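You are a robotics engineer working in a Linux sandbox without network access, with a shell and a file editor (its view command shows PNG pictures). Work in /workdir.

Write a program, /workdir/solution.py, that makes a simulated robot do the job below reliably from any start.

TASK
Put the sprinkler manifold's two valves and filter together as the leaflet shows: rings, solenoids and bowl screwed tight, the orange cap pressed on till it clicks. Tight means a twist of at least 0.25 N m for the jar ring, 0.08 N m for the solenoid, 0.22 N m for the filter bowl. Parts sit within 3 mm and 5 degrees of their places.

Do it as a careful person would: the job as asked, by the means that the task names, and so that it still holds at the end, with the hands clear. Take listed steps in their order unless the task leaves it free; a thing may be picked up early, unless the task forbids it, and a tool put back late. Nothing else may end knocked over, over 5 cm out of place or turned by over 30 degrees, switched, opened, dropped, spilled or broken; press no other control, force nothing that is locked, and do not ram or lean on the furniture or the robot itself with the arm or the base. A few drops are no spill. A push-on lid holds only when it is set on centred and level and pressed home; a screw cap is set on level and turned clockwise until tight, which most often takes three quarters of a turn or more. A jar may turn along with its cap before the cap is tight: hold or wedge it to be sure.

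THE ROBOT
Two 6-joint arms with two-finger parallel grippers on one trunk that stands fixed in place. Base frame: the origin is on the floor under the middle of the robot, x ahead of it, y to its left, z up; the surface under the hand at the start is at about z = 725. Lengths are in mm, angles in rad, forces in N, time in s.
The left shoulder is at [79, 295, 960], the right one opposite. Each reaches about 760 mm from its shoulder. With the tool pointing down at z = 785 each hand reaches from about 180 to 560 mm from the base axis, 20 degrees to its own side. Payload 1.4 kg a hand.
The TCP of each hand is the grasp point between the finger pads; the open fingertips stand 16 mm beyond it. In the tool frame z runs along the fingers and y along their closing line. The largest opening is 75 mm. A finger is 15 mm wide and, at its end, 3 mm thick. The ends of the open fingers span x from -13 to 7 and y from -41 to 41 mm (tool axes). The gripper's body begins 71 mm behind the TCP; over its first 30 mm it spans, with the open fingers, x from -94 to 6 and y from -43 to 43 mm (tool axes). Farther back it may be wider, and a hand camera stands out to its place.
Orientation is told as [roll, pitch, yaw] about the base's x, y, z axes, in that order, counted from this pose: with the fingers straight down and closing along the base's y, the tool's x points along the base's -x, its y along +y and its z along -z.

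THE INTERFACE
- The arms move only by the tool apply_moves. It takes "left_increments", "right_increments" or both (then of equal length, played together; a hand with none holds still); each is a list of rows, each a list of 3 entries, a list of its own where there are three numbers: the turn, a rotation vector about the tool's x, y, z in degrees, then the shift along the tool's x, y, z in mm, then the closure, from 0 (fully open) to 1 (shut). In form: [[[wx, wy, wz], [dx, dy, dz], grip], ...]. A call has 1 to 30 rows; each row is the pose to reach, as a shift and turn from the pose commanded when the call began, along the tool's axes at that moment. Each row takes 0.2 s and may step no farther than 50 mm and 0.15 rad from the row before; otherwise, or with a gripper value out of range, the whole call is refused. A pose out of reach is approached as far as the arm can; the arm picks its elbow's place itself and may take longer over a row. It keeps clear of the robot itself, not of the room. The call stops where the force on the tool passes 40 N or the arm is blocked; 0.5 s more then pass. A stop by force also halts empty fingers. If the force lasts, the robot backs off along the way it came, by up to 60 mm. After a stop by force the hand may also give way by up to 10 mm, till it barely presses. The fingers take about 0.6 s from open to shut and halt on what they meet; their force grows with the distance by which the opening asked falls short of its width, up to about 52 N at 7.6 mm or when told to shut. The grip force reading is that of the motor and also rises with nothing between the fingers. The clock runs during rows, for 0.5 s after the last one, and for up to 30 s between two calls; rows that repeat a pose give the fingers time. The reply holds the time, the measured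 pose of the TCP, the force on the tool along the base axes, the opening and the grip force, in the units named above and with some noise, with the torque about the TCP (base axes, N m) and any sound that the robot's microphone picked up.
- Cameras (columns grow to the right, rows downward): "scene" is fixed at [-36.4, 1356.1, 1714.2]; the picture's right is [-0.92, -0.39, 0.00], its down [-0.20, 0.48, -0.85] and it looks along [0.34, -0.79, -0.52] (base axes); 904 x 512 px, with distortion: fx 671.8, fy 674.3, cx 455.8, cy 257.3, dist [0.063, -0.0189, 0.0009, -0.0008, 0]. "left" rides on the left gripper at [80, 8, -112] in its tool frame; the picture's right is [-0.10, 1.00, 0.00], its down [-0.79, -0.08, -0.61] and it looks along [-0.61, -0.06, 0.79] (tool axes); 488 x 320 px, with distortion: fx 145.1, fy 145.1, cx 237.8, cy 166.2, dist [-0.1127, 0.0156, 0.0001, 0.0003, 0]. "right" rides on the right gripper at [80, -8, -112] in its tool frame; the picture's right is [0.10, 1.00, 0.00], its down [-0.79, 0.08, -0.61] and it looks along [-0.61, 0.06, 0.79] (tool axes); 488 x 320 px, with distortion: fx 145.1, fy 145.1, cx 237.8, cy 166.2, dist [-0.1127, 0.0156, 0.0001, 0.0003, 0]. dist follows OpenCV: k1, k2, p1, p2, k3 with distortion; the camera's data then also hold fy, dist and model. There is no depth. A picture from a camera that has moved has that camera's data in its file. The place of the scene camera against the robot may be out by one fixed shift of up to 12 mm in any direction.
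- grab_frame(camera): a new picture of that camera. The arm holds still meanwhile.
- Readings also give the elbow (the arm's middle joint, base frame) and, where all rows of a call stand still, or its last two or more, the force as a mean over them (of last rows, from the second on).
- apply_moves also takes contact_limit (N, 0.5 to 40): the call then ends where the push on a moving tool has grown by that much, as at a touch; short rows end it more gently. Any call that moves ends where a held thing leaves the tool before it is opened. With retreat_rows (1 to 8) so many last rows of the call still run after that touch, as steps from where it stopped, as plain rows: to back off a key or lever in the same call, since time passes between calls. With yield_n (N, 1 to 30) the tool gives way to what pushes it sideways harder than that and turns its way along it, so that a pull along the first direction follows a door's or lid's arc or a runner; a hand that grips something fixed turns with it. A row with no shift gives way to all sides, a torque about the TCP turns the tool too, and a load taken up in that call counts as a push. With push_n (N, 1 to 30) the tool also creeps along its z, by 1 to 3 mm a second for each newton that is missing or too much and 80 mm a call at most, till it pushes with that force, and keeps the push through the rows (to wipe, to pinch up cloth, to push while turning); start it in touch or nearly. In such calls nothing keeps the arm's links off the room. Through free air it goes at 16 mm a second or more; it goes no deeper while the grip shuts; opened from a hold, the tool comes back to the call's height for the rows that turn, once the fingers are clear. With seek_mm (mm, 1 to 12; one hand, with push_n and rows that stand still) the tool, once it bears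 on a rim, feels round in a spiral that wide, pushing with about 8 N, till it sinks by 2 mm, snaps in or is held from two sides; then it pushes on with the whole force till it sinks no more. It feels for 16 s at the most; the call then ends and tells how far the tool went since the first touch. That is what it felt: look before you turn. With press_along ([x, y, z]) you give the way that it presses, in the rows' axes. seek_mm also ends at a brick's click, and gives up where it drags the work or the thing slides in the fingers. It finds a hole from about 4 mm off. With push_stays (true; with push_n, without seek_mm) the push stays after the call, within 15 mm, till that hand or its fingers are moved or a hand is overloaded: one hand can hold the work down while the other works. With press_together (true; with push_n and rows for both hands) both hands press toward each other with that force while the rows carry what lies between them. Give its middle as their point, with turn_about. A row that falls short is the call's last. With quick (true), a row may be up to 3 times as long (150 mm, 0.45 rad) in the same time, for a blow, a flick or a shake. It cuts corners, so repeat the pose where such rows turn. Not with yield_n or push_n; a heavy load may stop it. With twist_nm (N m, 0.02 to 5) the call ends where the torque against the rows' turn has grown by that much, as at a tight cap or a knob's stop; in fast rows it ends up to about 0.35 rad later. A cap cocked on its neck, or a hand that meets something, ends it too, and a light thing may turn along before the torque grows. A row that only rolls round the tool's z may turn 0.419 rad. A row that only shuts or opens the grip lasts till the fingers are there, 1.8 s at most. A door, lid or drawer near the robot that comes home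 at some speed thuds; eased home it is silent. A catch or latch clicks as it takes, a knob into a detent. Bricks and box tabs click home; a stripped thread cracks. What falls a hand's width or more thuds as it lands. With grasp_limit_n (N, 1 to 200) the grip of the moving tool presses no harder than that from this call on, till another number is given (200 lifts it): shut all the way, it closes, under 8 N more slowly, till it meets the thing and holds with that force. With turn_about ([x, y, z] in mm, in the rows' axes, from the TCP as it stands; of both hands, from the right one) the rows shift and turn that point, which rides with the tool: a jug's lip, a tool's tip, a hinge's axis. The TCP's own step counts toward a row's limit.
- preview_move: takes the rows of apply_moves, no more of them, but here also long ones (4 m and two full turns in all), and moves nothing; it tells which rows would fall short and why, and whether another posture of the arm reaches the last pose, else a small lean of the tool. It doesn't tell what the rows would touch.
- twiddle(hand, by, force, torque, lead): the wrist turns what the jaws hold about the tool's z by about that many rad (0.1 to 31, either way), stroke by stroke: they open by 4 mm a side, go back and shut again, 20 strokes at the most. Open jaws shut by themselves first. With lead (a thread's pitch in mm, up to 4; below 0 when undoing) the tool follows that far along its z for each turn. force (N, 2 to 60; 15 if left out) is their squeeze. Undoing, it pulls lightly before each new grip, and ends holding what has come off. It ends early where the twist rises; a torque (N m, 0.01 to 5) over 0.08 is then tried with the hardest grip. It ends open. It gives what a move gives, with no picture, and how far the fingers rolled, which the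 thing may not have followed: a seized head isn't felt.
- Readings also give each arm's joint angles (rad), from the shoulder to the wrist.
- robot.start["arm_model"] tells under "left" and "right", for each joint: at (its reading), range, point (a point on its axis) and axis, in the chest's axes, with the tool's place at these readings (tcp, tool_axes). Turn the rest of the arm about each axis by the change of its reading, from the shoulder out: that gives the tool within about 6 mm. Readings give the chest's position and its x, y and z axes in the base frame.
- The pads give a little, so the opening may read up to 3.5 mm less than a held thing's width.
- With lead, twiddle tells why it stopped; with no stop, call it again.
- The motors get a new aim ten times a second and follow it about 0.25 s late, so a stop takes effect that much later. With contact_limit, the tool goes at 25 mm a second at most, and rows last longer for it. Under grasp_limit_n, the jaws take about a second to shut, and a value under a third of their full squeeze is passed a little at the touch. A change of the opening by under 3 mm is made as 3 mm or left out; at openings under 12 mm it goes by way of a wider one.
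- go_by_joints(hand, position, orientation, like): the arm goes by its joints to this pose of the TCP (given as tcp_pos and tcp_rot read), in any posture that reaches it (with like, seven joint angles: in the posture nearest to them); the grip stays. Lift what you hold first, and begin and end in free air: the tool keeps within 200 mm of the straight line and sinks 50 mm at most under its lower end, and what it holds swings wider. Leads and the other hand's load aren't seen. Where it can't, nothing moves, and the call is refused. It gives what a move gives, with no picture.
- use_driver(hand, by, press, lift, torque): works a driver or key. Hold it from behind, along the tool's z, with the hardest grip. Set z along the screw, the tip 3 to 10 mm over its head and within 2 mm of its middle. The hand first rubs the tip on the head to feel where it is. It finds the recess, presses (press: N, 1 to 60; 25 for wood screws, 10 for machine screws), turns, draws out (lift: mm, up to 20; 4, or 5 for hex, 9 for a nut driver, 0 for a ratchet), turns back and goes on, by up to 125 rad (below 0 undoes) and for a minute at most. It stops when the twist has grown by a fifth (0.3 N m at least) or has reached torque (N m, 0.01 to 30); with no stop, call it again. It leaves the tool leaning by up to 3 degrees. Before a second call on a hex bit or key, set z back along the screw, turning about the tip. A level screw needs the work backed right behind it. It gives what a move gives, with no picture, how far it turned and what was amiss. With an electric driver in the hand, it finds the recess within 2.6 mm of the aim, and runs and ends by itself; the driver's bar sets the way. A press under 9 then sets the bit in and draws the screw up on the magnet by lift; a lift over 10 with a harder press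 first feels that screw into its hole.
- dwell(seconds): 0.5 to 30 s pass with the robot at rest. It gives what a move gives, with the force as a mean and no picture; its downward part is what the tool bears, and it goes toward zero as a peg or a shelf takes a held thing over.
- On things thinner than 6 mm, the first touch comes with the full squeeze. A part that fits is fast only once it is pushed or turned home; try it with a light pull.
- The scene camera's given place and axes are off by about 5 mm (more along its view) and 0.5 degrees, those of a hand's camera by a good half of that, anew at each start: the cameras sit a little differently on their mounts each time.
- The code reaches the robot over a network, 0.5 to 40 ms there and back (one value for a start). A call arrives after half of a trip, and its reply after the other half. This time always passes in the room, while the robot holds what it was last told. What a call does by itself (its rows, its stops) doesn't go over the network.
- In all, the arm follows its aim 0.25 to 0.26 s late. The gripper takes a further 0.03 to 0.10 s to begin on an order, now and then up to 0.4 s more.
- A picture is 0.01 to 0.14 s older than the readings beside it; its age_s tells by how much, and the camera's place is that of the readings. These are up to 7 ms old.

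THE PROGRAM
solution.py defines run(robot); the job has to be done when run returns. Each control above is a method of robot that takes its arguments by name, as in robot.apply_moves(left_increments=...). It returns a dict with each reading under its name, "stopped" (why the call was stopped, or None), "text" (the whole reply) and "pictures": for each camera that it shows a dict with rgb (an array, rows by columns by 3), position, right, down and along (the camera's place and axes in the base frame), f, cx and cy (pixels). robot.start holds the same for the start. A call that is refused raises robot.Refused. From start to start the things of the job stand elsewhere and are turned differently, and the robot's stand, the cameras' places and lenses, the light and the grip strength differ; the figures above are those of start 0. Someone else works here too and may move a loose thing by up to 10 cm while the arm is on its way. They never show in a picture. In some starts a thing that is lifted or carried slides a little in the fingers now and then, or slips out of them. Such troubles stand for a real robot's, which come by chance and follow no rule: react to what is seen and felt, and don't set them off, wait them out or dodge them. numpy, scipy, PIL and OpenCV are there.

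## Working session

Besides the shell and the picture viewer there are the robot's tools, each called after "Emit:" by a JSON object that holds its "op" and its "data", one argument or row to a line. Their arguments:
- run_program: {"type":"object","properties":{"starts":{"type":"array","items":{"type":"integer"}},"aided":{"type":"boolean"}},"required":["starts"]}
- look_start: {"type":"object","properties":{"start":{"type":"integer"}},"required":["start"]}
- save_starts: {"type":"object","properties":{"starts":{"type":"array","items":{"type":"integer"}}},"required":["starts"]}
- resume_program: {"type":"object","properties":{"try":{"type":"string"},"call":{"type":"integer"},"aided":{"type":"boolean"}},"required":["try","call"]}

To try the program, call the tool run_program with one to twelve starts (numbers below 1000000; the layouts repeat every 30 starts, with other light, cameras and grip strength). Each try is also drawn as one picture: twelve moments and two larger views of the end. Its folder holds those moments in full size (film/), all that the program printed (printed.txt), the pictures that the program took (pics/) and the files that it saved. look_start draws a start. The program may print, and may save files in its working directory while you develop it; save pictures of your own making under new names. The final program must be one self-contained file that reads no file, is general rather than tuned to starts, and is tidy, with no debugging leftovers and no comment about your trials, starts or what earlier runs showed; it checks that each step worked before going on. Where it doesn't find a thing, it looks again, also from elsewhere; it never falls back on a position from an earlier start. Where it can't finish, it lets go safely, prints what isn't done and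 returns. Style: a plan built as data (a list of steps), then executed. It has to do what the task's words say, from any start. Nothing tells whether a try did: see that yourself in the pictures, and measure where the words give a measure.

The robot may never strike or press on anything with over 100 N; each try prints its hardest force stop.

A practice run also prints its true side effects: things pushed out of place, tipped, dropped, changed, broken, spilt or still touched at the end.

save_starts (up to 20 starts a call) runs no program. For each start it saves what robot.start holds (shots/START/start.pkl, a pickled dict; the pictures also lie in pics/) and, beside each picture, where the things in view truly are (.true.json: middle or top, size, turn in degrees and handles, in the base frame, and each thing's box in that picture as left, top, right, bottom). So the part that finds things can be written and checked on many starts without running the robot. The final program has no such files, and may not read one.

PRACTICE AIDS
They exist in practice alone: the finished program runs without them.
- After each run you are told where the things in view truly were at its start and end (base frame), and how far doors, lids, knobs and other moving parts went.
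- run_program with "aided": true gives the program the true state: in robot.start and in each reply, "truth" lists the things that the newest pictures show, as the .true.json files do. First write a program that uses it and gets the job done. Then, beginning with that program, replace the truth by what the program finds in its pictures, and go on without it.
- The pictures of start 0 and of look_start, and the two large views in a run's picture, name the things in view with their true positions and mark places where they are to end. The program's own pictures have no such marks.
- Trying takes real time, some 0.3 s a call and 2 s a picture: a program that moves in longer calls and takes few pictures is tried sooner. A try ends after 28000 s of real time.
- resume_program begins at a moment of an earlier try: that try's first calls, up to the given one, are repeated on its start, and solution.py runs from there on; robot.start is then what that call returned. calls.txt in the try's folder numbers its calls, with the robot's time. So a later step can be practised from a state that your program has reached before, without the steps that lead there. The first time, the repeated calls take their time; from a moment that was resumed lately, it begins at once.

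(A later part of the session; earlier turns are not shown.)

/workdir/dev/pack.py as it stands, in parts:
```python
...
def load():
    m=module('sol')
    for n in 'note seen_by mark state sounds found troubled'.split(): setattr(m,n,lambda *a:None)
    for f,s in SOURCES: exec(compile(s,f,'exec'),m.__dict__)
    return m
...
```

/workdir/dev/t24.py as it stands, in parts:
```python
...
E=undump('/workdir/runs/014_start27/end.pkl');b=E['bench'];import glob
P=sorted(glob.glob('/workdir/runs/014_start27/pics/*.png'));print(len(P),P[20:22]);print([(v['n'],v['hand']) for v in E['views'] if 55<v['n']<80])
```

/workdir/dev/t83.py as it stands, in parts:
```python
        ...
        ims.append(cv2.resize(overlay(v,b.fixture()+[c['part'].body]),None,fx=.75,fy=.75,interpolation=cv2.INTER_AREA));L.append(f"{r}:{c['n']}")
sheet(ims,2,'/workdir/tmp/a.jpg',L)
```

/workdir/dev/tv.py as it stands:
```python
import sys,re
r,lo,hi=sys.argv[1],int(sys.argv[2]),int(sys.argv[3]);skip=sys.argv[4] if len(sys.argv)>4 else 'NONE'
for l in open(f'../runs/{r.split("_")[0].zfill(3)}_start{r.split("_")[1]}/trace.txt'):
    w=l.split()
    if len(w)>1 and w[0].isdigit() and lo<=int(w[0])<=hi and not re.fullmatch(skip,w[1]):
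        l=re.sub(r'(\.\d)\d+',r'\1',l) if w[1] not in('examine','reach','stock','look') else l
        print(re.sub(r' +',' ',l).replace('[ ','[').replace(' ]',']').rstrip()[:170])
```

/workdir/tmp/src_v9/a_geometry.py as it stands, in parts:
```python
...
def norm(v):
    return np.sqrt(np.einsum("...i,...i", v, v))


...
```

```bash
cd /workdir; sed -n '/^class Arm/,$p' src/e_arm.py; sed -n 1,45p src/e_arm.py
```

```text
class Arm:
    """One arm, moved in true poses of its tool."""

    def __init__(self, robot, hand):
        self.robot, self.hand, self.side = robot, hand, SIDES[hand]
        self.shoulder = shift(*np.add(robot.start["chest position"], (60, 300 * self.side, 0)))
        self.reply = robot.start
        self.command = self.reading
        self.readings = joint_angles(self.reading, self.shoulder)
        self.mount = inverse(self.reading) @ View(robot.start["pictures"][hand]).pose
        self.calibration = Calibration(self.shoulder, self.mount)
        self.closure, self.adrift = 0., True
        self.part = self.width = None   # what is held, and the opening with which
        self.hold = None                # the held part's pose in the tool's frame
        self.holds = []                 # the same as it was gripped and as it was last seen to have slid
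        self.mishaps = []               # joint readings at which the present step has gone wrong

    def __getitem__(self, name):
        return self.reply[f"{self.hand}_{name}"]

    @property
    def reading(self):
        return frame(Rotation.from_euler("xyz", self["tcp_rot"]).as_matrix() @ FINGERS_DOWN, self["tcp_pos"])

    @property
    def pose(self):
        return self.tool_at(self.readings)

    @property
    def aim(self):
        return self.tool_at(joint_angles(self.command, self.shoulder))

    def tool_at(self, angles):
        return self.calibration.camera(angles) @ inverse(self.mount)

    def angles_for(self, tool):
        return self.calibration.angles(tool @ self.mount)

    def dislike(self, angles):
        """A cost for coming back to where things have gone wrong."""
        return sum(2 * np.exp(-(norm(np.nan_to_num(angles) - mishap) / .4) ** 2) for mishap in self.mishaps)

    def bodies(self, tool):
        half = self["opening"] / 2
        return placed(tool, PALM + [(shape, shift(y=s * half)) for shape, s in zip(FINGER_SHAPES, (1, -1))])

    def link_balls(self, angles):
        """Centres of balls of about 40 mm radius along the arm, from the elbow to the wrist."""
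        frames = link_frames(angles, self.shoulder)
        return np.concatenate([carry(frames[2], [(x, 0, 55) for x in range(0, 250, 49)]),
                               carry(frames[3], [(20, 0, -40), (40, 0, -74)])], -2)

    def take_in(self, reply):
        self.reply = reply
        angles = joint_angles(self.reading, self.shoulder)
        self.calibration.travel(angles - self.readings)
        self.readings = angles

    def go_by_joints(self, command):
        """The only move that sets the commanded pose outright."""
        orientation = Rotation.from_matrix(command[:3, :3] @ FINGERS_DOWN).as_euler("xyz")
        self.take_in(self.robot.go_by_joints(hand=self.hand, position=command[:3, 3].tolist(),
                                             orientation=orientation.tolist()))
        self.command, self.adrift = command, False

    def play(self, commands, **options):
        """Run through poses as the robot reads them; tell whether the arm got to the end."""
        for first in range(0, len(commands), 30):
            steps = inverse(self.command) @ commands[first:first + 30]
            rows = [[(rotvec(s[:3, :3]) / DEG).tolist(), s[:3, 3].tolist(), self.closure] for s in steps]
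            self.take_in(self.robot.apply_moves(**{self.hand + "_increments": rows}, **options))
            stopped = self.reply["stopped"] or ""
            if "out of reach" in self.reply["text"] and not stopped:
                stopped, self.adrift = "out of reach", True
            stopped and "torque" not in stopped and note("stopped", self.hand, stopped[:90])  #dbg
            self.command = self.reading if stopped else commands[first + len(steps) - 1]
            if self.part and (self["opening"] < self.width / 3 or "left the tool" in stopped):
                part, self.part = self.part, None
                part.pose = self.pose @ self.hold
                raise Slipped(f"the {part.kind.name} slipped out of the fingers")
            if stopped:
                return False
        return True

    def check_reach(self, path):
        if np.isnan(path).any() or slack(path).min() < min(slack(self.readings), 0) - .03:
            raise Trouble("a move is out of reach")

    def follow(self, path, pace=30, **options):
        """Run along a list of joint readings, at most pace mm a row, starting and ending gently."""
        pace = np.repeat(np.broadcast_to(pace, len(path)), 12)
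        self.check_reach(np.asarray(path))
        path = np.vstack([joint_angles(self.command, self.shoulder), path])
        share = np.linspace(0, len(path) - 1, len(pace) + 1)
        path = np.stack([np.interp(share, np.arange(len(path)), a) for a in path.T], 1)
        poses = link_frames(path, self.shoulder)[-1]
        turns = norm(rotvec(poses[1:, :3, :3] @ np.swapaxes(poses[:-1, :3, :3], 1, 2)))
        rows = np.r_[0, np.cumsum(np.maximum(norm(np.diff(poses[:, :3, 3], axis=0)) / pace, turns / .11) + 1e-6)]
        speeds = np.ones(int(rows[-1]) + 2)
        speeds[[0, -1]] = .5
        marks = np.cumsum(speeds) / speeds.sum() * rows[-1]
        angles = np.stack([np.interp(marks, rows, a) for a in path.T], 1)
        return self.play(link_frames(angles, self.shoulder)[-1], **options)

    def through(self, tools, **options):
        """Run through true poses, one a row unless they are far apart."""
        angles = self.angles_for(np.asarray(tools))
        self.check_reach(angles)
        commands = [self.command]
        for command in link_frames(angles, self.shoulder)[-1]:
            step = untwist(command @ inverse(commands[-1]), commands[-1][:3, 3])
            commands.extend(between(commands[-1], command, int(max(norm(step[:3]) / .145, norm(step[3:]) / 40)) + 1))
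        return self.play(np.array(commands[1:]), **options)

    def straight(self, tool, pace=10, **options):
        start = self.aim
        count = int(norm(tool[:3, 3] - start[:3, 3]) / 10) + 2
        return self.follow(self.angles_for(between(start, tool, count)), pace, **options)

    def give(self, angles, point, force):
        """How far the soft joints give when the hand pushes on a point with a force."""
        frames = link_frames(angles, self.shoulder)
        torques = [f[:3, :3] @ link[1] @ np.cross(point - f[:3, 3], force) for f, link in zip(frames, LINKS)]
        return np.array(torques) / 1000 / STIFFNESS

    def set_opening(self, opening):
        self.closure = float(np.clip(1 - opening / FULL_OPENING, 0, 1))
        self.play(np.array([self.command]))

    def squeeze(self, force, down_to=0):
        self.closure = 1 - down_to / FULL_OPENING
        self.play(np.array([self.command] * 2), grasp_limit_n=force)

    def lag(self, point):
        """How far a point that rides with the hand is behind where it was sent."""
        return carry(self.aim @ inverse(self.pose), point) - point

    def find_fingers(self, views):
        """Measure the camera's place on the hand by the outline of the open fingers."""
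        lines = [np.add(line, (0, FULL_OPENING / 2, 0)) for line in FINGER_OUTLINE] + [np.array(MOTOR_OUTLINE)]
        share = np.linspace(.12, .88, 7)[:, None]
        sides = [(a * [1, s, 1], b * [1, s, 1])[::s] for line in lines for a, b in zip(line, line[1:]) for s in (1, -1)]
        points = np.vstack([a + share * (b - a) for a, b in sides])
        directions = np.repeat([unit(b - a) for a, b in sides], len(share), 0)
        colours = np.repeat([[(28, 28, 28)], [(110, 110, 100)]], len(points), 1).astype(float)
        motion = frame()
        for reach in (8, 5, 3):
            found = [Edges(v, carry(v.pose @ inverse(self.mount) @ motion, points),
                           directions @ (v.pose @ inverse(self.mount))[:3, :3].T,
                           np.full(len(points), 3.), reach, colours) for v in views]
            slopes = np.vstack([e.slopes(e.view.eye) @ np.kron(np.eye(2), e.view.pose[:3, :3]) for e in found])
            in_camera = inverse(self.mount) @ motion @ self.mount
            x = fit_edges(found, slopes, untwist(inverse(in_camera), np.zeros(3)),
                          spread(.3 * DEG, 2.5) / len(views), reach)[0]
            motion = self.mount @ twist(x) @ in_camera @ inverse(self.mount)
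        note("fingers", self.hand, untwist(motion, np.zeros(3)) * ([57] * 3 + [1] * 3))  #dbg
        self.mount = inverse(motion) @ self.mount
# ---------------------------------------------------------------- the arms

SIDES = {"left": 1, "right": -1}
FINGERS_DOWN = np.diag([-1., 1, -1])
# Each joint: where it sits on the link before, its axis and its angle at a reading of zero.
LINKS = [((0, 0, 0), Z, 0), ((20, 0, 0), Y, 0), ((0, 0, 264), Y, -np.pi / 2),
         ((245, 0, 60), Y, -np.pi / 2), ((0, 0, -74), X, 0), ((0, 0, 0), Z, 0)]
FLANGE = frame(FINGERS_DOWN, (-44, 0, -166.3))
MASSES = [(1, (0, 0, 132), 1.4), (2, (120, 0, 50), 1.), (3, (20, 0, -50), .45),
          (4, (0, 0, -30), .4), (5, (-5, 0, -80), .7)]
LOWEST = np.array([-2.5, -1.535, .55, -1.535, -1.535, -2.059])
HIGHEST = np.array([2.5, 2.059, 3.054, 1.535, 1.535, 2.059])
STIFFNESS = np.array([500, 350, 500, 25, 12, 30])      # N m/rad
FULL_OPENING = 75
# A finger along the tool's z: (z, its edge toward -x, its thickness). Its other edge is at x = 6.5.
FINGER = np.array([(-58, -75, 22.6), (-48, -65, 22.6), (-32, -48.5, 15.1), (-12, -30, 6.5),
                   (2, -16.5, 3.9), (16, -6, 2)])
# The fingers' and the motor's outline as the hand's camera sees it: (x, y from the pad, z).
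FINGER_OUTLINE = [[(-52.7, 2.5, -36.2), (-34.1, 1.2, -16.2), (-17.8, -.1, .8), (-5.3, -.4, 12.8)],
                  [(7, 1.8, 13.3), (6.9, 3.9, 1.8), (6.7, 6.5, -12.2), (6.5, 15.1, -32.2),
                   (6.5, 22.6, -50.2), (7.9, 22.6, -62.2)]]
MOTOR_OUTLINE = [(-43.4, 28.9, -97.2), (-39.9, 27.9, -132.2)]
FINGER_SHAPES = [Box((-75, 7), (0, 24 * s), (-60, 15), BLACK, slopes=[((-.72, 0, .69), 15.5), ((0, .95 * s, .3), 7)])
                 for s in (1, -1)]
PALM = [(Box((-94, 8), (-48, 48), (-90, -58), BLACK), frame()),
        (Lathe([(0, -270, BLACK), (31, -270), (31, -84), (0, -84)]), shift(-44)),
        (Box((0, 106), (-24, 24), (-160, -118), BLACK), frame())]

# Balls (x, y, z, radius) at the hand's corners, and the front top edge (x, z) of the trunk's crossbar from a shoulder.
HAND_CORNERS = np.array([(x, y, z, 29) for x, y, z in product((-86, -2), (-40, 40), (-76, -95))]
                        + [(x, y, z, 0) for x, y, z in product((76, 100), (-18, 18), (-110, -134))]
                        + [(0, 39, 15, 11), (0, -39, 15, 11), (-44, 0, -166, 31)])
CROSSBAR = (102, -96)


def link_frames(angles, shoulder):
    """The frames of the six links and of the tool."""
    frames = [shoulder]
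    for i, (place, axis, zero) in enumerate(LINKS):
        frames.append(frames[-1] @ frame(turn(axis, angles[..., i] + zero), place))
    return frames[1:] + [frames[-1] @ FLANGE]


def joint_angles(tool, shoulder):
    """The angles that put the tool at a pose; NaN out of reach."""
```

```bash
cd /workdir/dev; cat > raw.py <<'EOF'
"""python raw.py RUN_START lo hi [x y z half]  -> tmp/a.jpg; raw hand pictures, centred on a point (base frame)"""
import sys,glob,json,os,cv2,numpy as np
r,s=sys.argv[1].split('_');D=f'/workdir/runs/{int(r):03d}_start{s}';lo,hi=map(int,sys.argv[2:4])
c=np.array(list(map(float,sys.argv[4:7]))) if len(sys.argv)>6 else None;half=float(sys.argv[7]) if len(sys.argv)>7 else 90
F=sorted((int(os.path.basename(f).split('_')[0]),f) for f in glob.glob(D+'/pics/*.png'));F=[f for f in F if lo<=f[0]<=hi]
ims=[];px=int(os.environ.get('PX',210));cols=int(os.environ.get('COLS',7))
for n,f in F:
    j=json.load(open(f[:-3]+'json'));im=cv2.imread(f);im=(255*(im/255.)**.65).astype(np.uint8)
    o=np.array(j['position']);R=np.array([j['right'],j['down'],j['along']])
    if c is None: im=cv2.resize(im[::-1,::-1],(px*3//2,px))
    else:
        z=(c-o)/np.linalg.norm(c-o);x=np.cross(z,[1e-3,0,1]);x/=np.linalg.norm(x);y=np.cross(z,x);g=(np.arange(px)-px/2+.5)*half*2/px
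        P=(c+g[None,:,None]*x+g[:,None,None]*y-o)@R.T;u=P[...,:2]/np.maximum(P[...,2:],1);r2=(u**2).sum(-1,keepdims=True);d=j['dist']
        u=u*(1+d[0]*r2+d[1]*r2**2)*j['f']+[j['cx'],j['cy']];im=cv2.remap(im,u.astype(np.float32),None,cv2.INTER_CUBIC)
    im=np.ascontiguousarray(im);l=f"{n}{os.path.basename(f).split('_')[1][0]}";cv2.putText(im,l,(3,14),0,.5,(255,255,255),3);cv2.putText(im,l,(3,14),0,.5,(0,0,200),1);ims.append(im)
while len(ims)%cols: ims.append(ims[0]*0)
cv2.imwrite('/workdir/tmp/a.jpg',np.vstack([np.hstack(ims[k:k+cols]) for k in range(0,len(ims),cols)]));print([n for n,_ in F])
EOF
python - <<'EOF'
import glob,os,json
for s in (120,126,134,140):
    D=f'/workdir/runs/029_start{s}';T={int(l.split()[0]):float(l.split()[1]) for l in open(D+'/calls.txt')}
    F=sorted((int(os.path.basename(f).split('_')[0]),f) for f in glob.glob(D+'/pics/*.json'))
    print(s,len(F),F[-1][0],[ (n,round(T.get(n,0))) for n,_ in F[::40]])
EOF
```

```text
120 480 1720 [(0, 0), (134, 228), (277, 439), (489, 794), (651, 1066), (840, 1408), (1031, 1673), (1210, 1948), (1357, 2181), (1442, 2357), (1544, 2588), (1629, 2736)]
126 457 1782 [(0, 0), (136, 244), (269, 452), (455, 777), (742, 1302), (896, 1599), (1081, 1926), (1240, 2197), (1416, 2530), (1532, 2786), (1638, 3013), (1746, 0)]
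134 442 1978 [(0, 0), (137, 228), (281, 456), (495, 766), (674, 1055), (1002, 1604), (1217, 1993), (1396, 2302), (1561, 2554), (1739, 2864), (1854, 3087), (1976, 0)]
140 297 1275 [(0, 0), (134, 225), (281, 477), (465, 793), (648, 1120), (848, 1499), (1021, 1771), (1214, 0)]
```

```bash
cd /workdir/dev; COLS=9 PX=170 python raw.py 29_120 1150 1330 630 136 810 80
```

```text
[1152, 1156, 1157, 1162, 1163, 1178, 1179, 1183, 1185, 1188, 1193, 1197, 1198, 1204, 1210, 1212, 1215, 1220, 1224, 1225, 1229, 1230, 1239, 1240, 1249, 1250, 1259, 1260, 1269, 1270, 1280, 1286, 1288, 1292, 1294, 1317, 1319, 1321, 1323, 1325, 1327, 1329]
```

View /workdir/tmp/a.jpg

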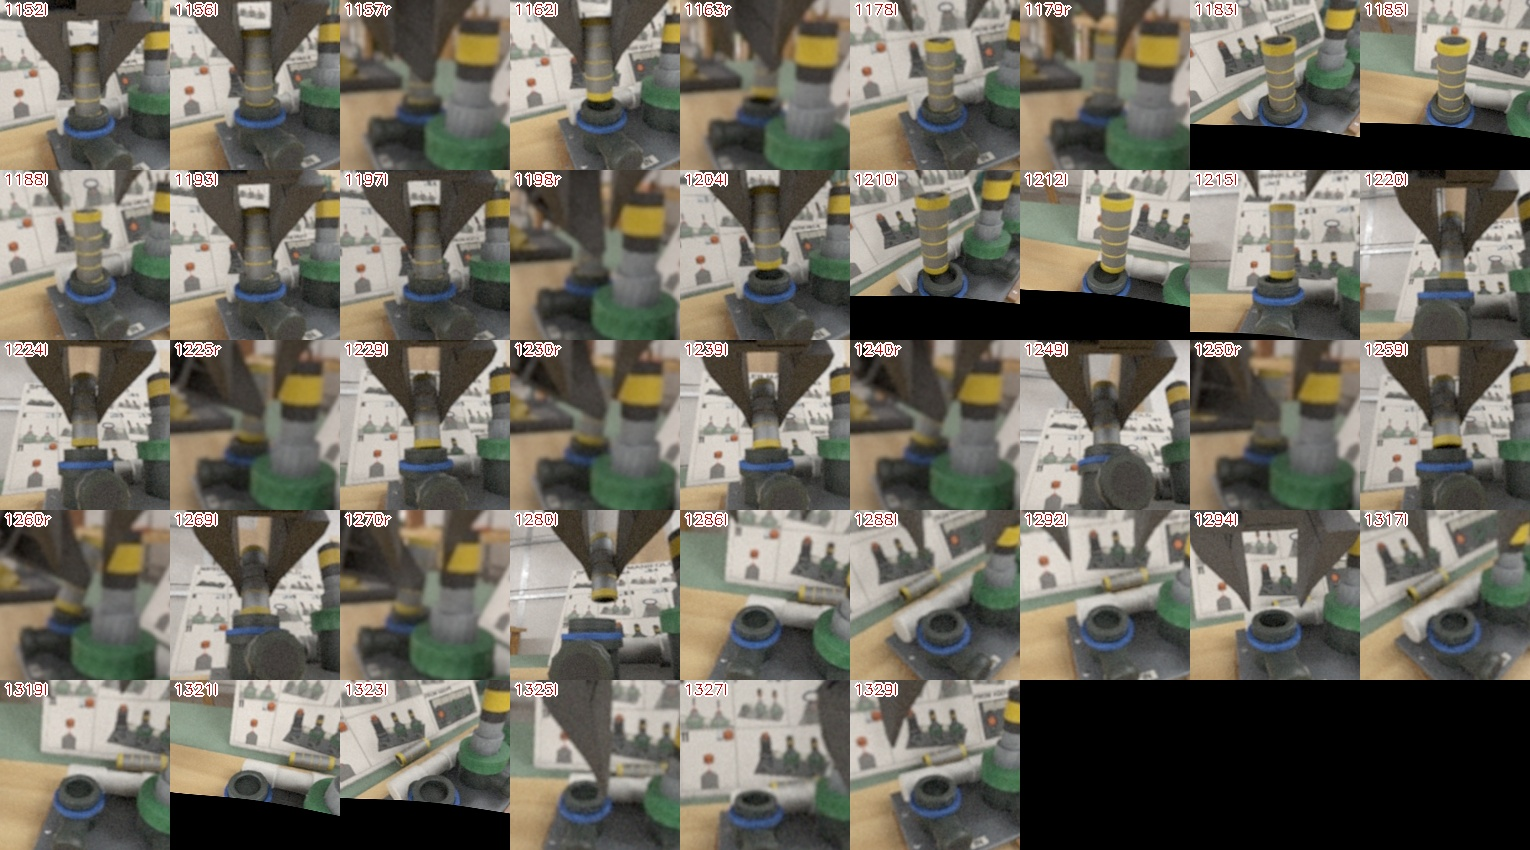

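```bash
cd /workdir/dev; COLS=6 PX=250 python raw.py 29_120 1095 1200 630 136 810 60; cp ../tmp/a.jpg ../tmp/b.jpg;  COLS=9 PX=170 python raw.py 29_126 1290 1480 580 136 810 80
```

```text
[1095, 1096, 1106, 1107, 1116, 1117, 1124, 1125, 1138, 1139, 1142, 1144, 1147, 1152, 1156, 1157, 1162, 1163, 1178, 1179, 1183, 1185, 1188, 1193, 1197, 1198]
[1290, 1291, 1301, 1302, 1313, 1319, 1321, 1324, 1328, 1332, 1333, 1338, 1339, 1345, 1346, 1364, 1365, 1368, 1370, 1373, 1375, 1379, 1382, 1386, 1387, 1399, 1400, 1403, 1404, 1416, 1418, 1420, 1423, 1427, 1432, 1433, 1439, 1446, 1448, 1451, 1453, 1456, 1459, 1463, 1464, 1474, 1476, 1479]
```

View /workdir/tmp/b.jpg

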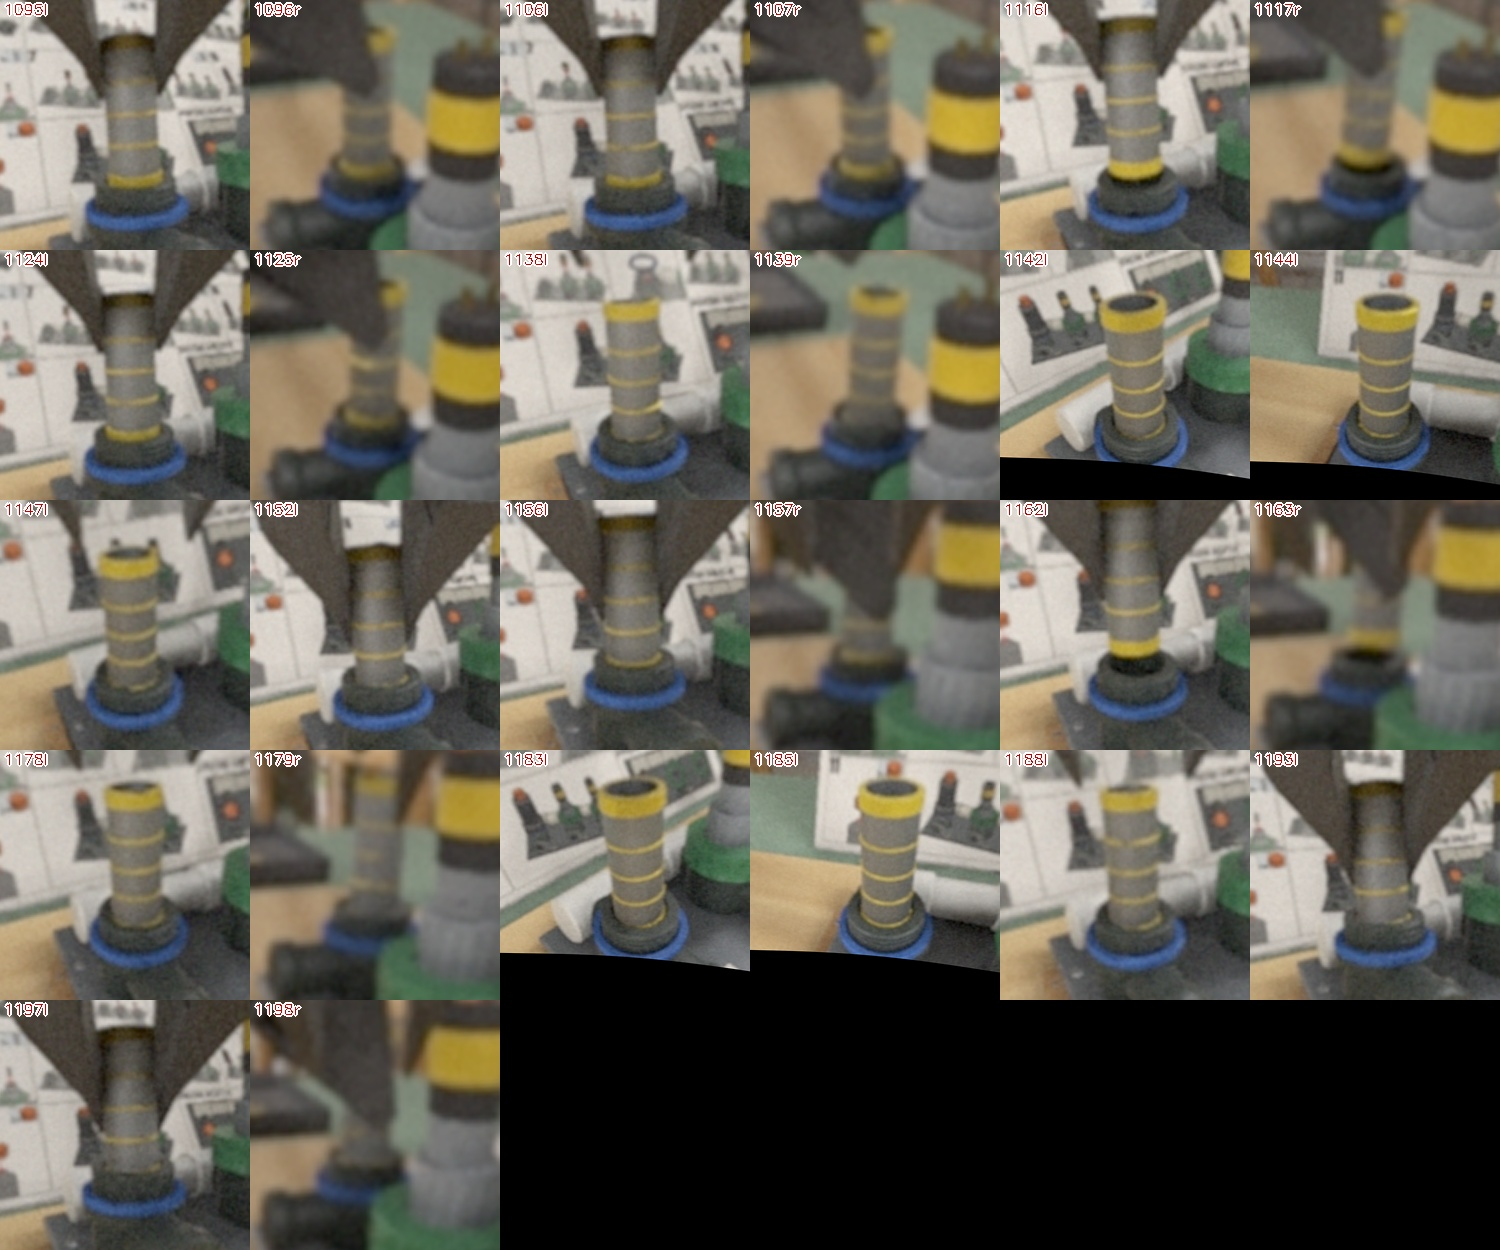

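View /workdir/tmp/a.jpg

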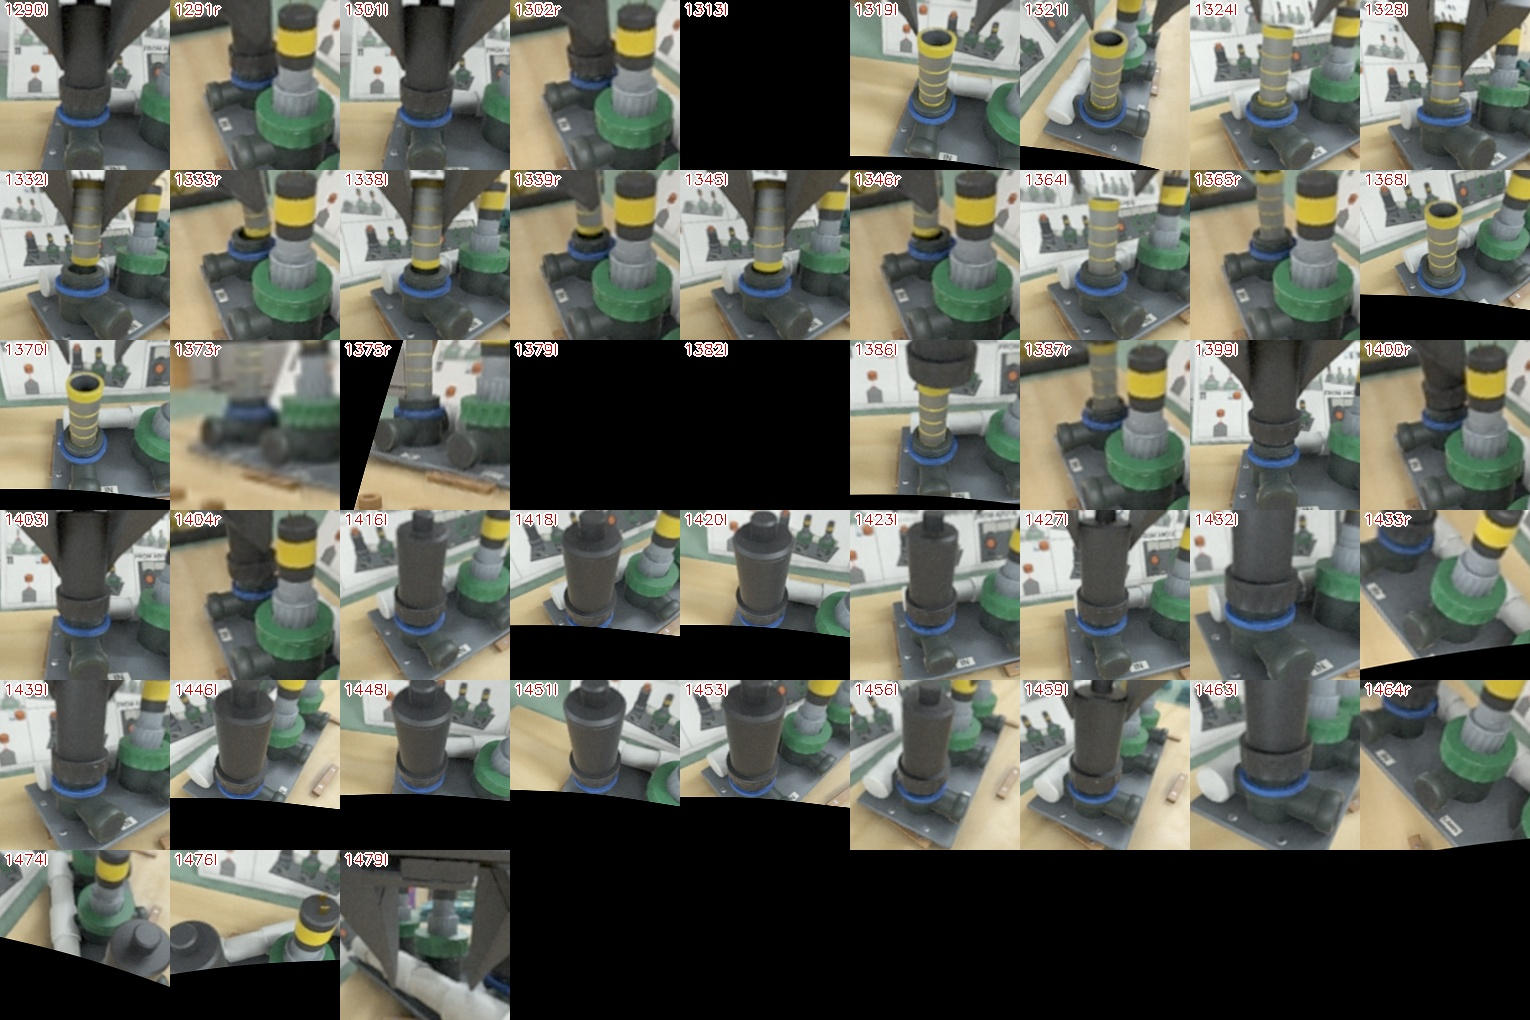

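```bash
cd /workdir; sed -n '/^# The board.s frame/,/^def manifold_bodies/p' src/c_model.py; grep -n -A5 -E "^(SCREEN|BOWL|CAP) " src/c_model.py; for s in 104 14 16 46 76 3 5 9 21 27 110 12; do echo "== $s $(grep -E 'examine filter screen' runs/028_start$s/trace.txt | tail -n +2 | grep -v 't90' | sed 's/examine filter screen//; s/ q.*TRUE/ TRUE/' | tr '\n' ';')"; done; echo; for d in runs/027_*; do echo "== $d $(grep -E 'STEP filter screen' $d/trace.txt | sed 's/STEP filter screen filter//' | tr '\n' ';')"; done
```

```text
# The board's frame has its origin in the middle of its top; the manifold's frame is the same
# when it stands midway between its cleats.
BOARD_TOP, BOARD_HALF, BOARD_THICK = 737, (140, 325), 12
PORTS = {"middle valve": (40, 0), "right valve": (40, -86), "filter": (40, 86)}
PEGS = [(-92, 128, 4.7, 6.2), (-92, 80, 4.7, 6.2), (-92, -87.8, 4.1, 13.5),
        (-92, -149.8, 4.1, 13.5), (-8, -286.2, 9.1, 9)]
GASKET_STAND = (-8, -212, 8)


def board_bodies():
    (x, y), here = BOARD_HALF, frame()
    bodies = [(Box((-x, x), (-y, y), (-BOARD_THICK, 0), WOOD, (40, 90, 1)), here),
              (Box((-23.8, -13), (-30, 30), (0, 5.8), CLEAT, (4, 14, 2)), here)]
    bodies += [(Box((15.3, 75.3), (123 * s, 133.8 * s), (0, 5.8), CLEAT, (14, 4, 2)), here)
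               for s in (1, -1)]
    bodies += [(Lathe([(r, 0, PEG), (r, h), (0, h)], 12, 2), shift(x, y)) for x, y, r, h in PEGS]
    socket = Lathe([(8.3, 0, PEG), (8.3, 8.3), (4.1, 8.3, (50, 35, 20)), (4.1, 0), (0, 0)], 16, 2)
    stand = Lathe([(22.5, 0, PEG), (22.5, 8), (19.8, 8), (19.8, 12, CLEAT), (0, 12)], 24, 1)
    return bodies + [(socket, shift(-92, 22)), (socket, shift(-92, -26)),
                     (stand, shift(*GASKET_STAND[:2]))]


VALVE = Lathe([(24.8, 5, HOUSING), (24.8, 50), (21.4, 50), (21.4, 43), (15.4, 43, HOLE), (15.4, 30),
               (8.8, 30), (8.8, 34.8, (130, 130, 128)), (4.6, 34.8, HOLE), (0, 34.8)])
FILTER_HEAD = Lathe([(20.1, 5, HOUSING), (20.1, 33), (24.4, 33), (24.4, 37), (20.1, 37), (20.1, 50),
                     (13.1, 50, HOLE), (13.1, 20), (0, 20)])
MOUTHS = {name: (FILTER_HEAD if name == "filter" else VALVE, shift(*place)) for name, place in PORTS.items()}


def manifold_bodies():
105:SCREEN = Kind("filter screen", 1, Lathe([
106-    (9.9, 0, YELLOW), (12.65, 0), (12.65, 7), (12.3, 7, MESH), (12.3, 63, YELLOW), (12.65, 63),
107-    (12.65, 70), (9.9, 70, BLACK), (9.9, 0)], 32, 8), ((12.65, 0, 70),), 30, True, outline=.1)
108:BOWL = Kind("filter bowl", 1, Lathe([
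109-    (0, 70, HOLE), (16, 70), (16, 15), (21, 15), (21, 0, BLACK), (24.1, 0), (24.1, 17.8), (18.9, 17.8),
110-    (18.9, 78), (15, 80), (7.5, 80), (7.5, 91), (0, 91)], 40, 8), ((18.9, 17.8, 78),), 40)
111:CAP = Kind("orange cap", 1, Lathe([
112-    (0, 12, RUST), (8, 12), (8, 0, ORANGE), (11.8, 0), (11.8, 15), (0, 15)], 32),
113-    ((11.8, 0, 15),), 35)
114-KINDS = [RING, DIAPHRAGM, CAP, GASKET, BONNET, BOWL, SOLENOID, SCREEN, SPRING, PLUNGER]     # the plainest first
115-
116-
== 104 78  (40,86,77.7) t2 TRUE t1 err(-0.0,-1.0,0.7);
== 14 83  (40,86,77.8) t3 TRUE t2 err(-0.3,-1.0,-0.2);
== 16 101  (40,86,77.5) t0 TRUE t180 err(0.0,-1.0,0.5);
== 46 97  (41,86,77.3) t1 TRUE t179 err(0.7,-0.9,0.3);
== 76 101  (40,86,77.0) t0 TRUE t179 err(0.7,-0.7,0.0);
== 3 67  (41,86,77.0) t0 TRUE t0 err(0.7,-0.3,0.0);
== 5 114  (41,87,78.0) t5 TRUE t4 err(-0.1,-1.3,-0.0);119  (41,87,77.2) t5 TRUE t4 err(0.1,-0.5,-0.8);153  (39,86,77.2) t1 TRUE t0 err(0.4,-0.3,0.2);
== 9 81  (40,85,77.3) t1 TRUE t1 err(1.2,-0.9,0.3);
== 21 71  (41,86,77.2) t1 TRUE t1 err(0.1,-1.1,0.2);
== 27 76  (41,86,76.9) t2 TRUE t1 err(0.5,-1.1,-0.1);
== 110 81  (41,86,77.2) t4 TRUE t2 err(0.8,-1.1,0.2);86  (41,87,76.6) t4 TRUE t2 err(0.7,-0.4,-0.4);118  (39,86,77.0) t1 TRUE t0 err(-0.5,-0.8,-0.0);
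== 12 67  (39,86,76.9) t1 TRUE t0 err(0.4,-0.4,-0.1);

== runs/027_start100 957  [399.22   0.01  -0.12] 0;984  [ 0.31  1.01 42.07] 0;
== runs/027_start104 1166  [367.71   0.06  -0.12] 0;1227  [374.06   0.05  -0.18] 0;1273  [26.23 86.85 13.57] 0;1280  [36.93  0.05 -0.11] 0;1290  [36.44  0.05  0.01] 0;1300  [36.39  0.08  0.04] 0;1344  [ 81.68  90.05 -22.36] 0;1348  [105.25  86.94 -20.88] 0;1353  [76.49  0.05 -0.08] 0;1390  [118.84  87.82 -20.75] 0;1394  [115.69  83.22 -23.7 ] 0;1398  [109.2   86.71 -15.42] 0;1435  [117.75  89.17 -24.4 ] 0;1439  [105.68  86.69 -15.23] 0;1443  [104.73  72.16 -14.  ] 0;1481  [114.56  84.45 -19.73] 0;1485  [105.14  79.59 -16.89] 0;1489  [ 97.43  71.85 -11.25] 0;1523  [ 91.55  90.06 -22.77] 0;1527  [ 91.36  90.05 -22.87] 0;
== runs/027_start109 1006  [398.47   0.07  -0.02] 0;1033  [ 0.74  3.15 41.86] 0;
== runs/027_start110 
== runs/027_start112 1000  [408.4    0.87   0.22] 0;1026  [ 1.03  0.85 44.53] 0;
== runs/027_start114 971  [365.15   0.01  -0.51] 0;1010  [ 0.44  0.54 45.13] 0;
== runs/027_start116 870  [382.28   0.04  -0.08] 0;903  [ 0.54  0.72 43.87] 0;
== runs/027_start118 964  [392.87   0.03  -0.19] 0;999  [ 0.26  0.4  41.92] 0;
== runs/027_start119 983  [390.64   0.01  -0.23] 0;1015  [ 0.59  3.01 42.2 ] 0;
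== runs/027_start93 1042  [357.15   0.01   0.11] 0;1083  [ 0.31  1.47 41.75] 0;
== runs/027_start97 948  [383.07   0.01  -0.23] 0;981  [ 1.22  2.71 44.72] 0;
== runs/027_start99 1185  [401.62   0.03   0.12] 0;1211  [ 0.63  0.81 41.81] 0;
```

```bash
cd /workdir/dev; python tv.py 28_5 56 155 'look|guide' | cut -c1-140 | head -90
```

```text
56 miss [0.0 0.0 0.1 -0.5 0.2 -0.5]
57 miss [0.2 -0.2 0.1 1.5 0.7 2.6]
57 entry [-3.8 -2.6 52.4 4.0 3.4] lag [1.3 0.8 1.3]
58 enter [3.5 2.5 51.1 -0.9 -0.3] lag [-2.2 -2.1 -5.3]
59 circled [-0.7 -0.8 48.0 -0.4 -0.] lag [-0.3 -0.3 -2.4]
61 miss [-0.2 0.3 -0.0 0.1 1.5 -3.5]
63 hold [-7. -7. -8. -8. -7. -7. -7. -7. -7. -11.] [0.1 -0.1 0.1 -0.7]
63 held err [0.1 -0.3 0.6] tilt 4 4
64 miss [0. 0.1 -0.2 1.4 1.8 0.1]
65 miss [0.5 -0.3 0.0 1.3 1.7 2.7]
66 miss [0.2 0.0 -0.0 0.5 0.0 1.8]
67 miss [0.2 0. 0.0 -0.4 1.4 -0.6]
67 entry [-1.8 -3.2 55.7 3.8 3.4] lag [0.1 1.8 0.2]
68 enter [5.7 3.3 51.7 -1.4 -0.8] lag [-3.4 -2.0 -5.4]
69 circled [-0.4 0.5 48.5 -0.5 -0.3] lag [0.1 -0.8 -2.3]
71 miss [0.1 -0.1 0.2 1.9 2.4 2.4]
73 hold [-10. -9. -10. -10. -10. -10. -9. -10. -10. -13.] SLID [-1.7 0.0 0.4 -3.9]
73 held err [-2.1 -1.6 1.2] tilt 2 0
74 miss [-0.7 0.4 0.1 -0.2 -0.3 -5.5]
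75 miss [0.1 -0.2 -0.0 1.4 0.8 -1.4]
76 miss [0.2 -0.4 0.0 0.6 1.0 1.3]
77 miss [0.3 -0.4 -0.0 1.7 0.0 0.6]
77 entry [-1.9 -0.2 53.4 0.4 0.3] lag [1.3 0.1 -0.0]
78 enter [0.5 0.6 50.4 -0.1 -0.1] lag [-0.2 -0.0 -5.1]
79 circled [0.4 0.8 48.1 -0.2 -0.2] lag [0. -0.1 -2.9]
81 miss [-0.3 0.2 0.0 -0.2 -1.2 -1.7]
83 hold [-11. -7. -10. -12. -12. -11. -10. -10. -11. -12. -13.] [-1.5 0.4 -0.1 -4.0]
83 held err [-0.8 -1.6 0.6] tilt 2 7
84 miss [-0.0 -0.0 -0.2 -0.3 -0.7 -0.0]
85 miss [0.2 -0.3 -0.1 0.8 0.0 1.2]
86 miss [0.2 0.1 0.4 -0.1 1.2 2.3]
87 miss [-0. 0.2 0.1 -0.0 0.7 1.2]
87 entry [-2.9 -1.8 53.2 1.6 1.5] lag [0.3 0.9 1.9]
88 enter [3.5 1.3 51.7 -1.0 -0.6] lag [-2.5 -0.1 -4.8]
89 circled [-0.0 -0.0 49.4 -0.7 -0.3] lag [-0.5 -0.1 -2.5]
91 miss [-0.4 0.5 0.0 0.4 -0.1 -3.6]
93 hold [-10. -6. -10. -10. -10. -9. -9. -8. -9. -9. -12.] [-1.6 0.3 0.1 -4.0]
93 held err [-1.1 -1.5 0.8] tilt 2 7
94 miss [-0.3 0.3 -0.0 0.4 0.1 -2.2]
95 miss [-0.0 -0.1 -0.0 1.5 0.7 0.8]
96 miss [0.0 -0.2 0.0 0.8 -0.0 1.2]
97 miss [0.0 0. -0.0 0.2 0. 1.4]
97 entry [-1.8 -2.6 53.1 1.9 1.6] lag [0.4 0.2 0.3]
98 enter [2.7 2. 48.6 -0.6 -0.3] lag [-1.6 -1.4 -3.5]
99 circled [-0.0 0.1 47.4 -0.5 -0.1] lag [-0.6 -0.9 -2.3]
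100 sink [-0.0 0.3 47.4 -0.5 -0.2] lag [-0.5 -1. -4.2]
102 hold [-8. -5. -10. -12. -12. -12. -11. -12.] [-1.4 0.7 0.2 -3.9]
102 held err [-1.2 -2.0 0.5] tilt 1 3
103 rocked [2.2 -0.6 44.9 -1.2 -0.1] lag [-2.2 -0.2 -2.4]
105 press 3 [-1.1 -0.8 -1.3] []
106 press 6 [-1.9 -0.4 -3.8] []
107 press 9 [-0.7 0.1 -5.2] []
108 press 12 [-1.0 0.2 -6.4] []
109 pushed [1.0 -0.1 44.6 -0.7 -0.2] lag [-1.5 -0.6 -0.6]
114 examine filter screen (41,87,78.0) t5 q0.23 sh0.43 e1.10 TRUE t4 err(-0.1,-1.3,-0.0)
119 examine filter screen (41,87,77.2) t5 q0.40 sh0.38 e1.10 TRUE t4 err(0.1,-0.5,-0.8)
119 STEP filter screen filter [2.7 5.3 42.2] 0
119 plan filter screen [('left', 50, 26.6, [-0.0, 0.0, 1.0, 619.0, 141.7, 779.0])]
122 reach filter screen (40,87,77.4) t7 q0.20 sh0.45 e0.85 rival0.6 d1.2 TRUE t4 err(-1.0,-1.0,-0.6)
122 refit filter screen 3 [-0.1 0.2 -0. -0.1 -0.1 -0.0] 0.4
123 miss [-0.0 0.1 -0.3 0.6 -1.4 -1.3]
124 miss [0.0 -0.3 0.1 0.9 0.5 0.3]
125 shut 25.0 25.3 27.6
131 hold [-11. -14. -15. -17. -17. -14. -14.] [-0.2 -0.6 0.1 0.0]
131 held err [0.8 -0.7 0.0] tilt 1 4
132 miss [0.0 -0.3 -0.5 1.4 -0.4 0.3]
133 miss [-0.0 0.1 0.1 -0.6 0.0 -1.1]
134 miss [0.0 0.6 0.0 -2.7 0.4 -1.9]
136 hold [-12. -17. -18. -17. -18. -17. -18.] [-0.2 -0.7 0.4 0.0]
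136 held err [1.0 -0.1 0.4] tilt 4 0
137 miss [-0.1 0.2 0.2 -0.9 -0.1 0.4]
138 miss [-0.2 -0.0 0.3 0.9 -1.1 2.1]
139 miss [-0.0 -0.2 0.2 0.6 -0.7 -0.4]
140 miss [0.1 0.1 -0.0 -0.9 0.5 -0.6]
140 entry [-1.9 0.4 55.8 4.5 -1.5] lag [0.2 -0.9 -0.7]
141 enter [0.0 0.2 43.6 0.0 -0.3] lag [0.8 -1.4 1.2]
143 press 3 [-0.2 0.4 -1.3] []
144 press 6 [-0.4 0.9 -2.2] []
145 press 9 [0.6 -0.5 -3.5] []
146 press 12 [1.6 0.2 -3.9] []
147 press 16 [0.7 -0.3 -4.8] []
148 pushed [1.3 -0.0 42.4 -0.5 -0.0] lag [0.0 -1.3 1.7]
153 examine filter screen (39,86,77.2) t1 q0.23 sh0.48 e1.10 TRUE t0 err(0.4,-0.3,0.2)
153 STEP filter screen filter [0.1 0.6 42.2] 0
155 wall 582 robot 500 cpu 40
```

```bash
cd /workdir/dev; COLS=10 PX=150 python raw.py 29_134 1640 1830 629 37 865 40
```

```text
[1642, 1645, 1650, 1651, 1664, 1665, 1677, 1682, 1684, 1690, 1696, 1702, 1708, 1714, 1720, 1726, 1732, 1739, 1745, 1750, 1755, 1758, 1760, 1763, 1765, 1770, 1773, 1775, 1778, 1780, 1782, 1785, 1788, 1790, 1792, 1794, 1796, 1798, 1800, 1803, 1805, 1807, 1809, 1811, 1813, 1815, 1817, 1819, 1823, 1825, 1827]
```

View /workdir/tmp/a.jpg

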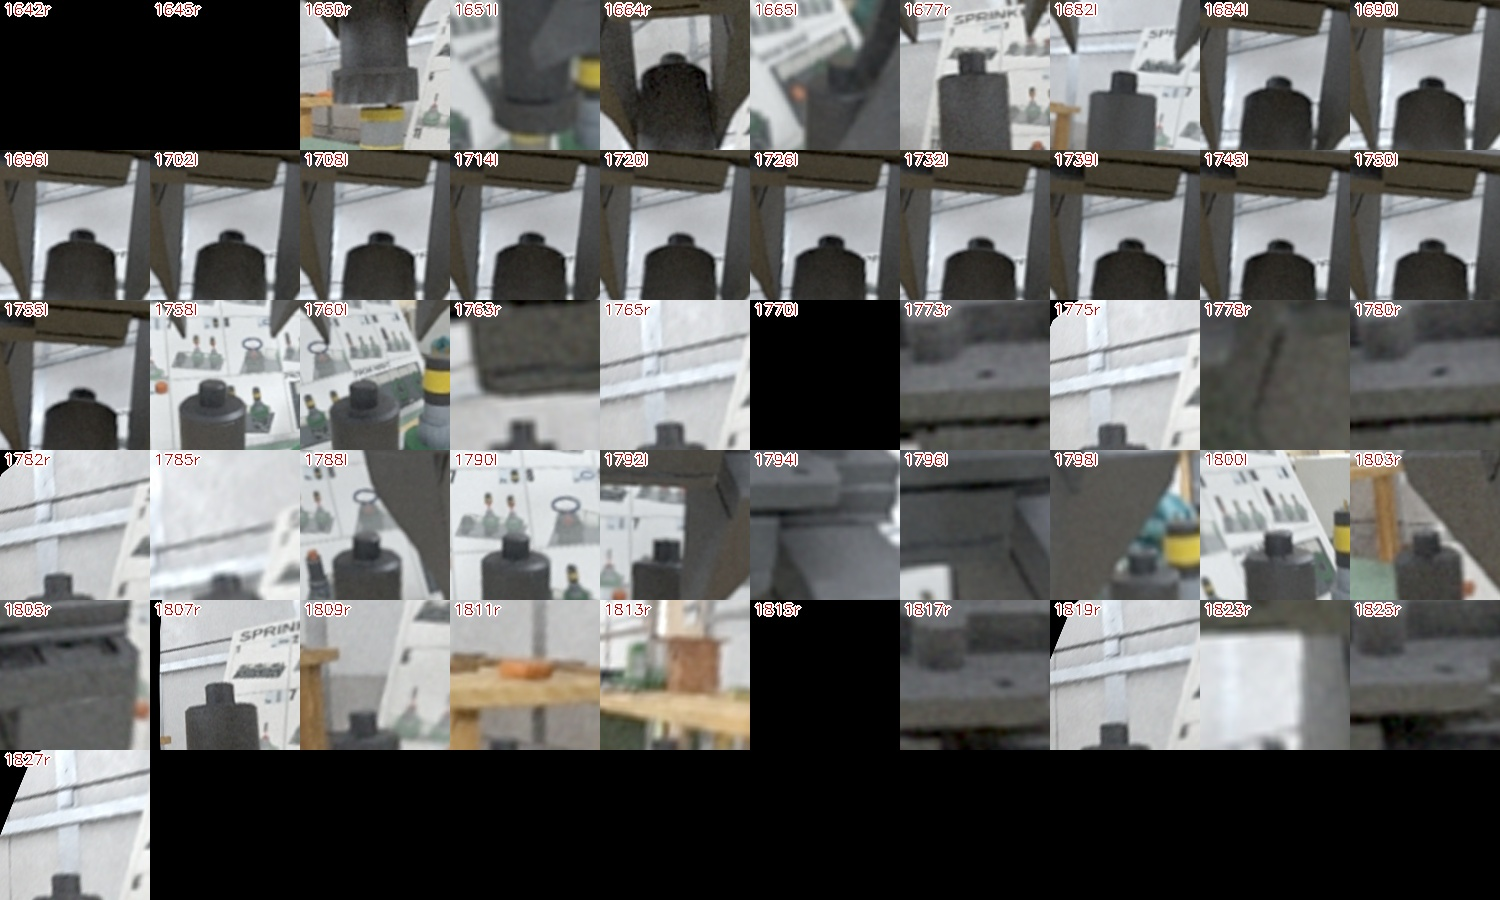

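```bash
cd /workdir/dev; COLS=10 PX=150 python raw.py 29_134 1760 1880 414 -212 735 60; cp ../tmp/a.jpg ../tmp/b.jpg; COLS=10 PX=150 python raw.py 29_134 1860 1980 629 37 865 35
```

```text
[1760, 1763, 1765, 1770, 1773, 1775, 1778, 1780, 1782, 1785, 1788, 1790, 1792, 1794, 1796, 1798, 1800, 1803, 1805, 1807, 1809, 1811, 1813, 1815, 1817, 1819, 1823, 1825, 1827, 1831, 1834, 1836, 1840, 1844, 1847, 1854, 1856, 1859, 1862, 1866, 1867, 1871, 1872, 1880]
[1862, 1866, 1867, 1871, 1872, 1880, 1881, 1890, 1891, 1900, 1901, 1911, 1912, 1928, 1930, 1932, 1934, 1936, 1938, 1940, 1942, 1944, 1946, 1948, 1950, 1952, 1954, 1956, 1958, 1960, 1962, 1964, 1966, 1968, 1970, 1972, 1974, 1976, 1978]
```

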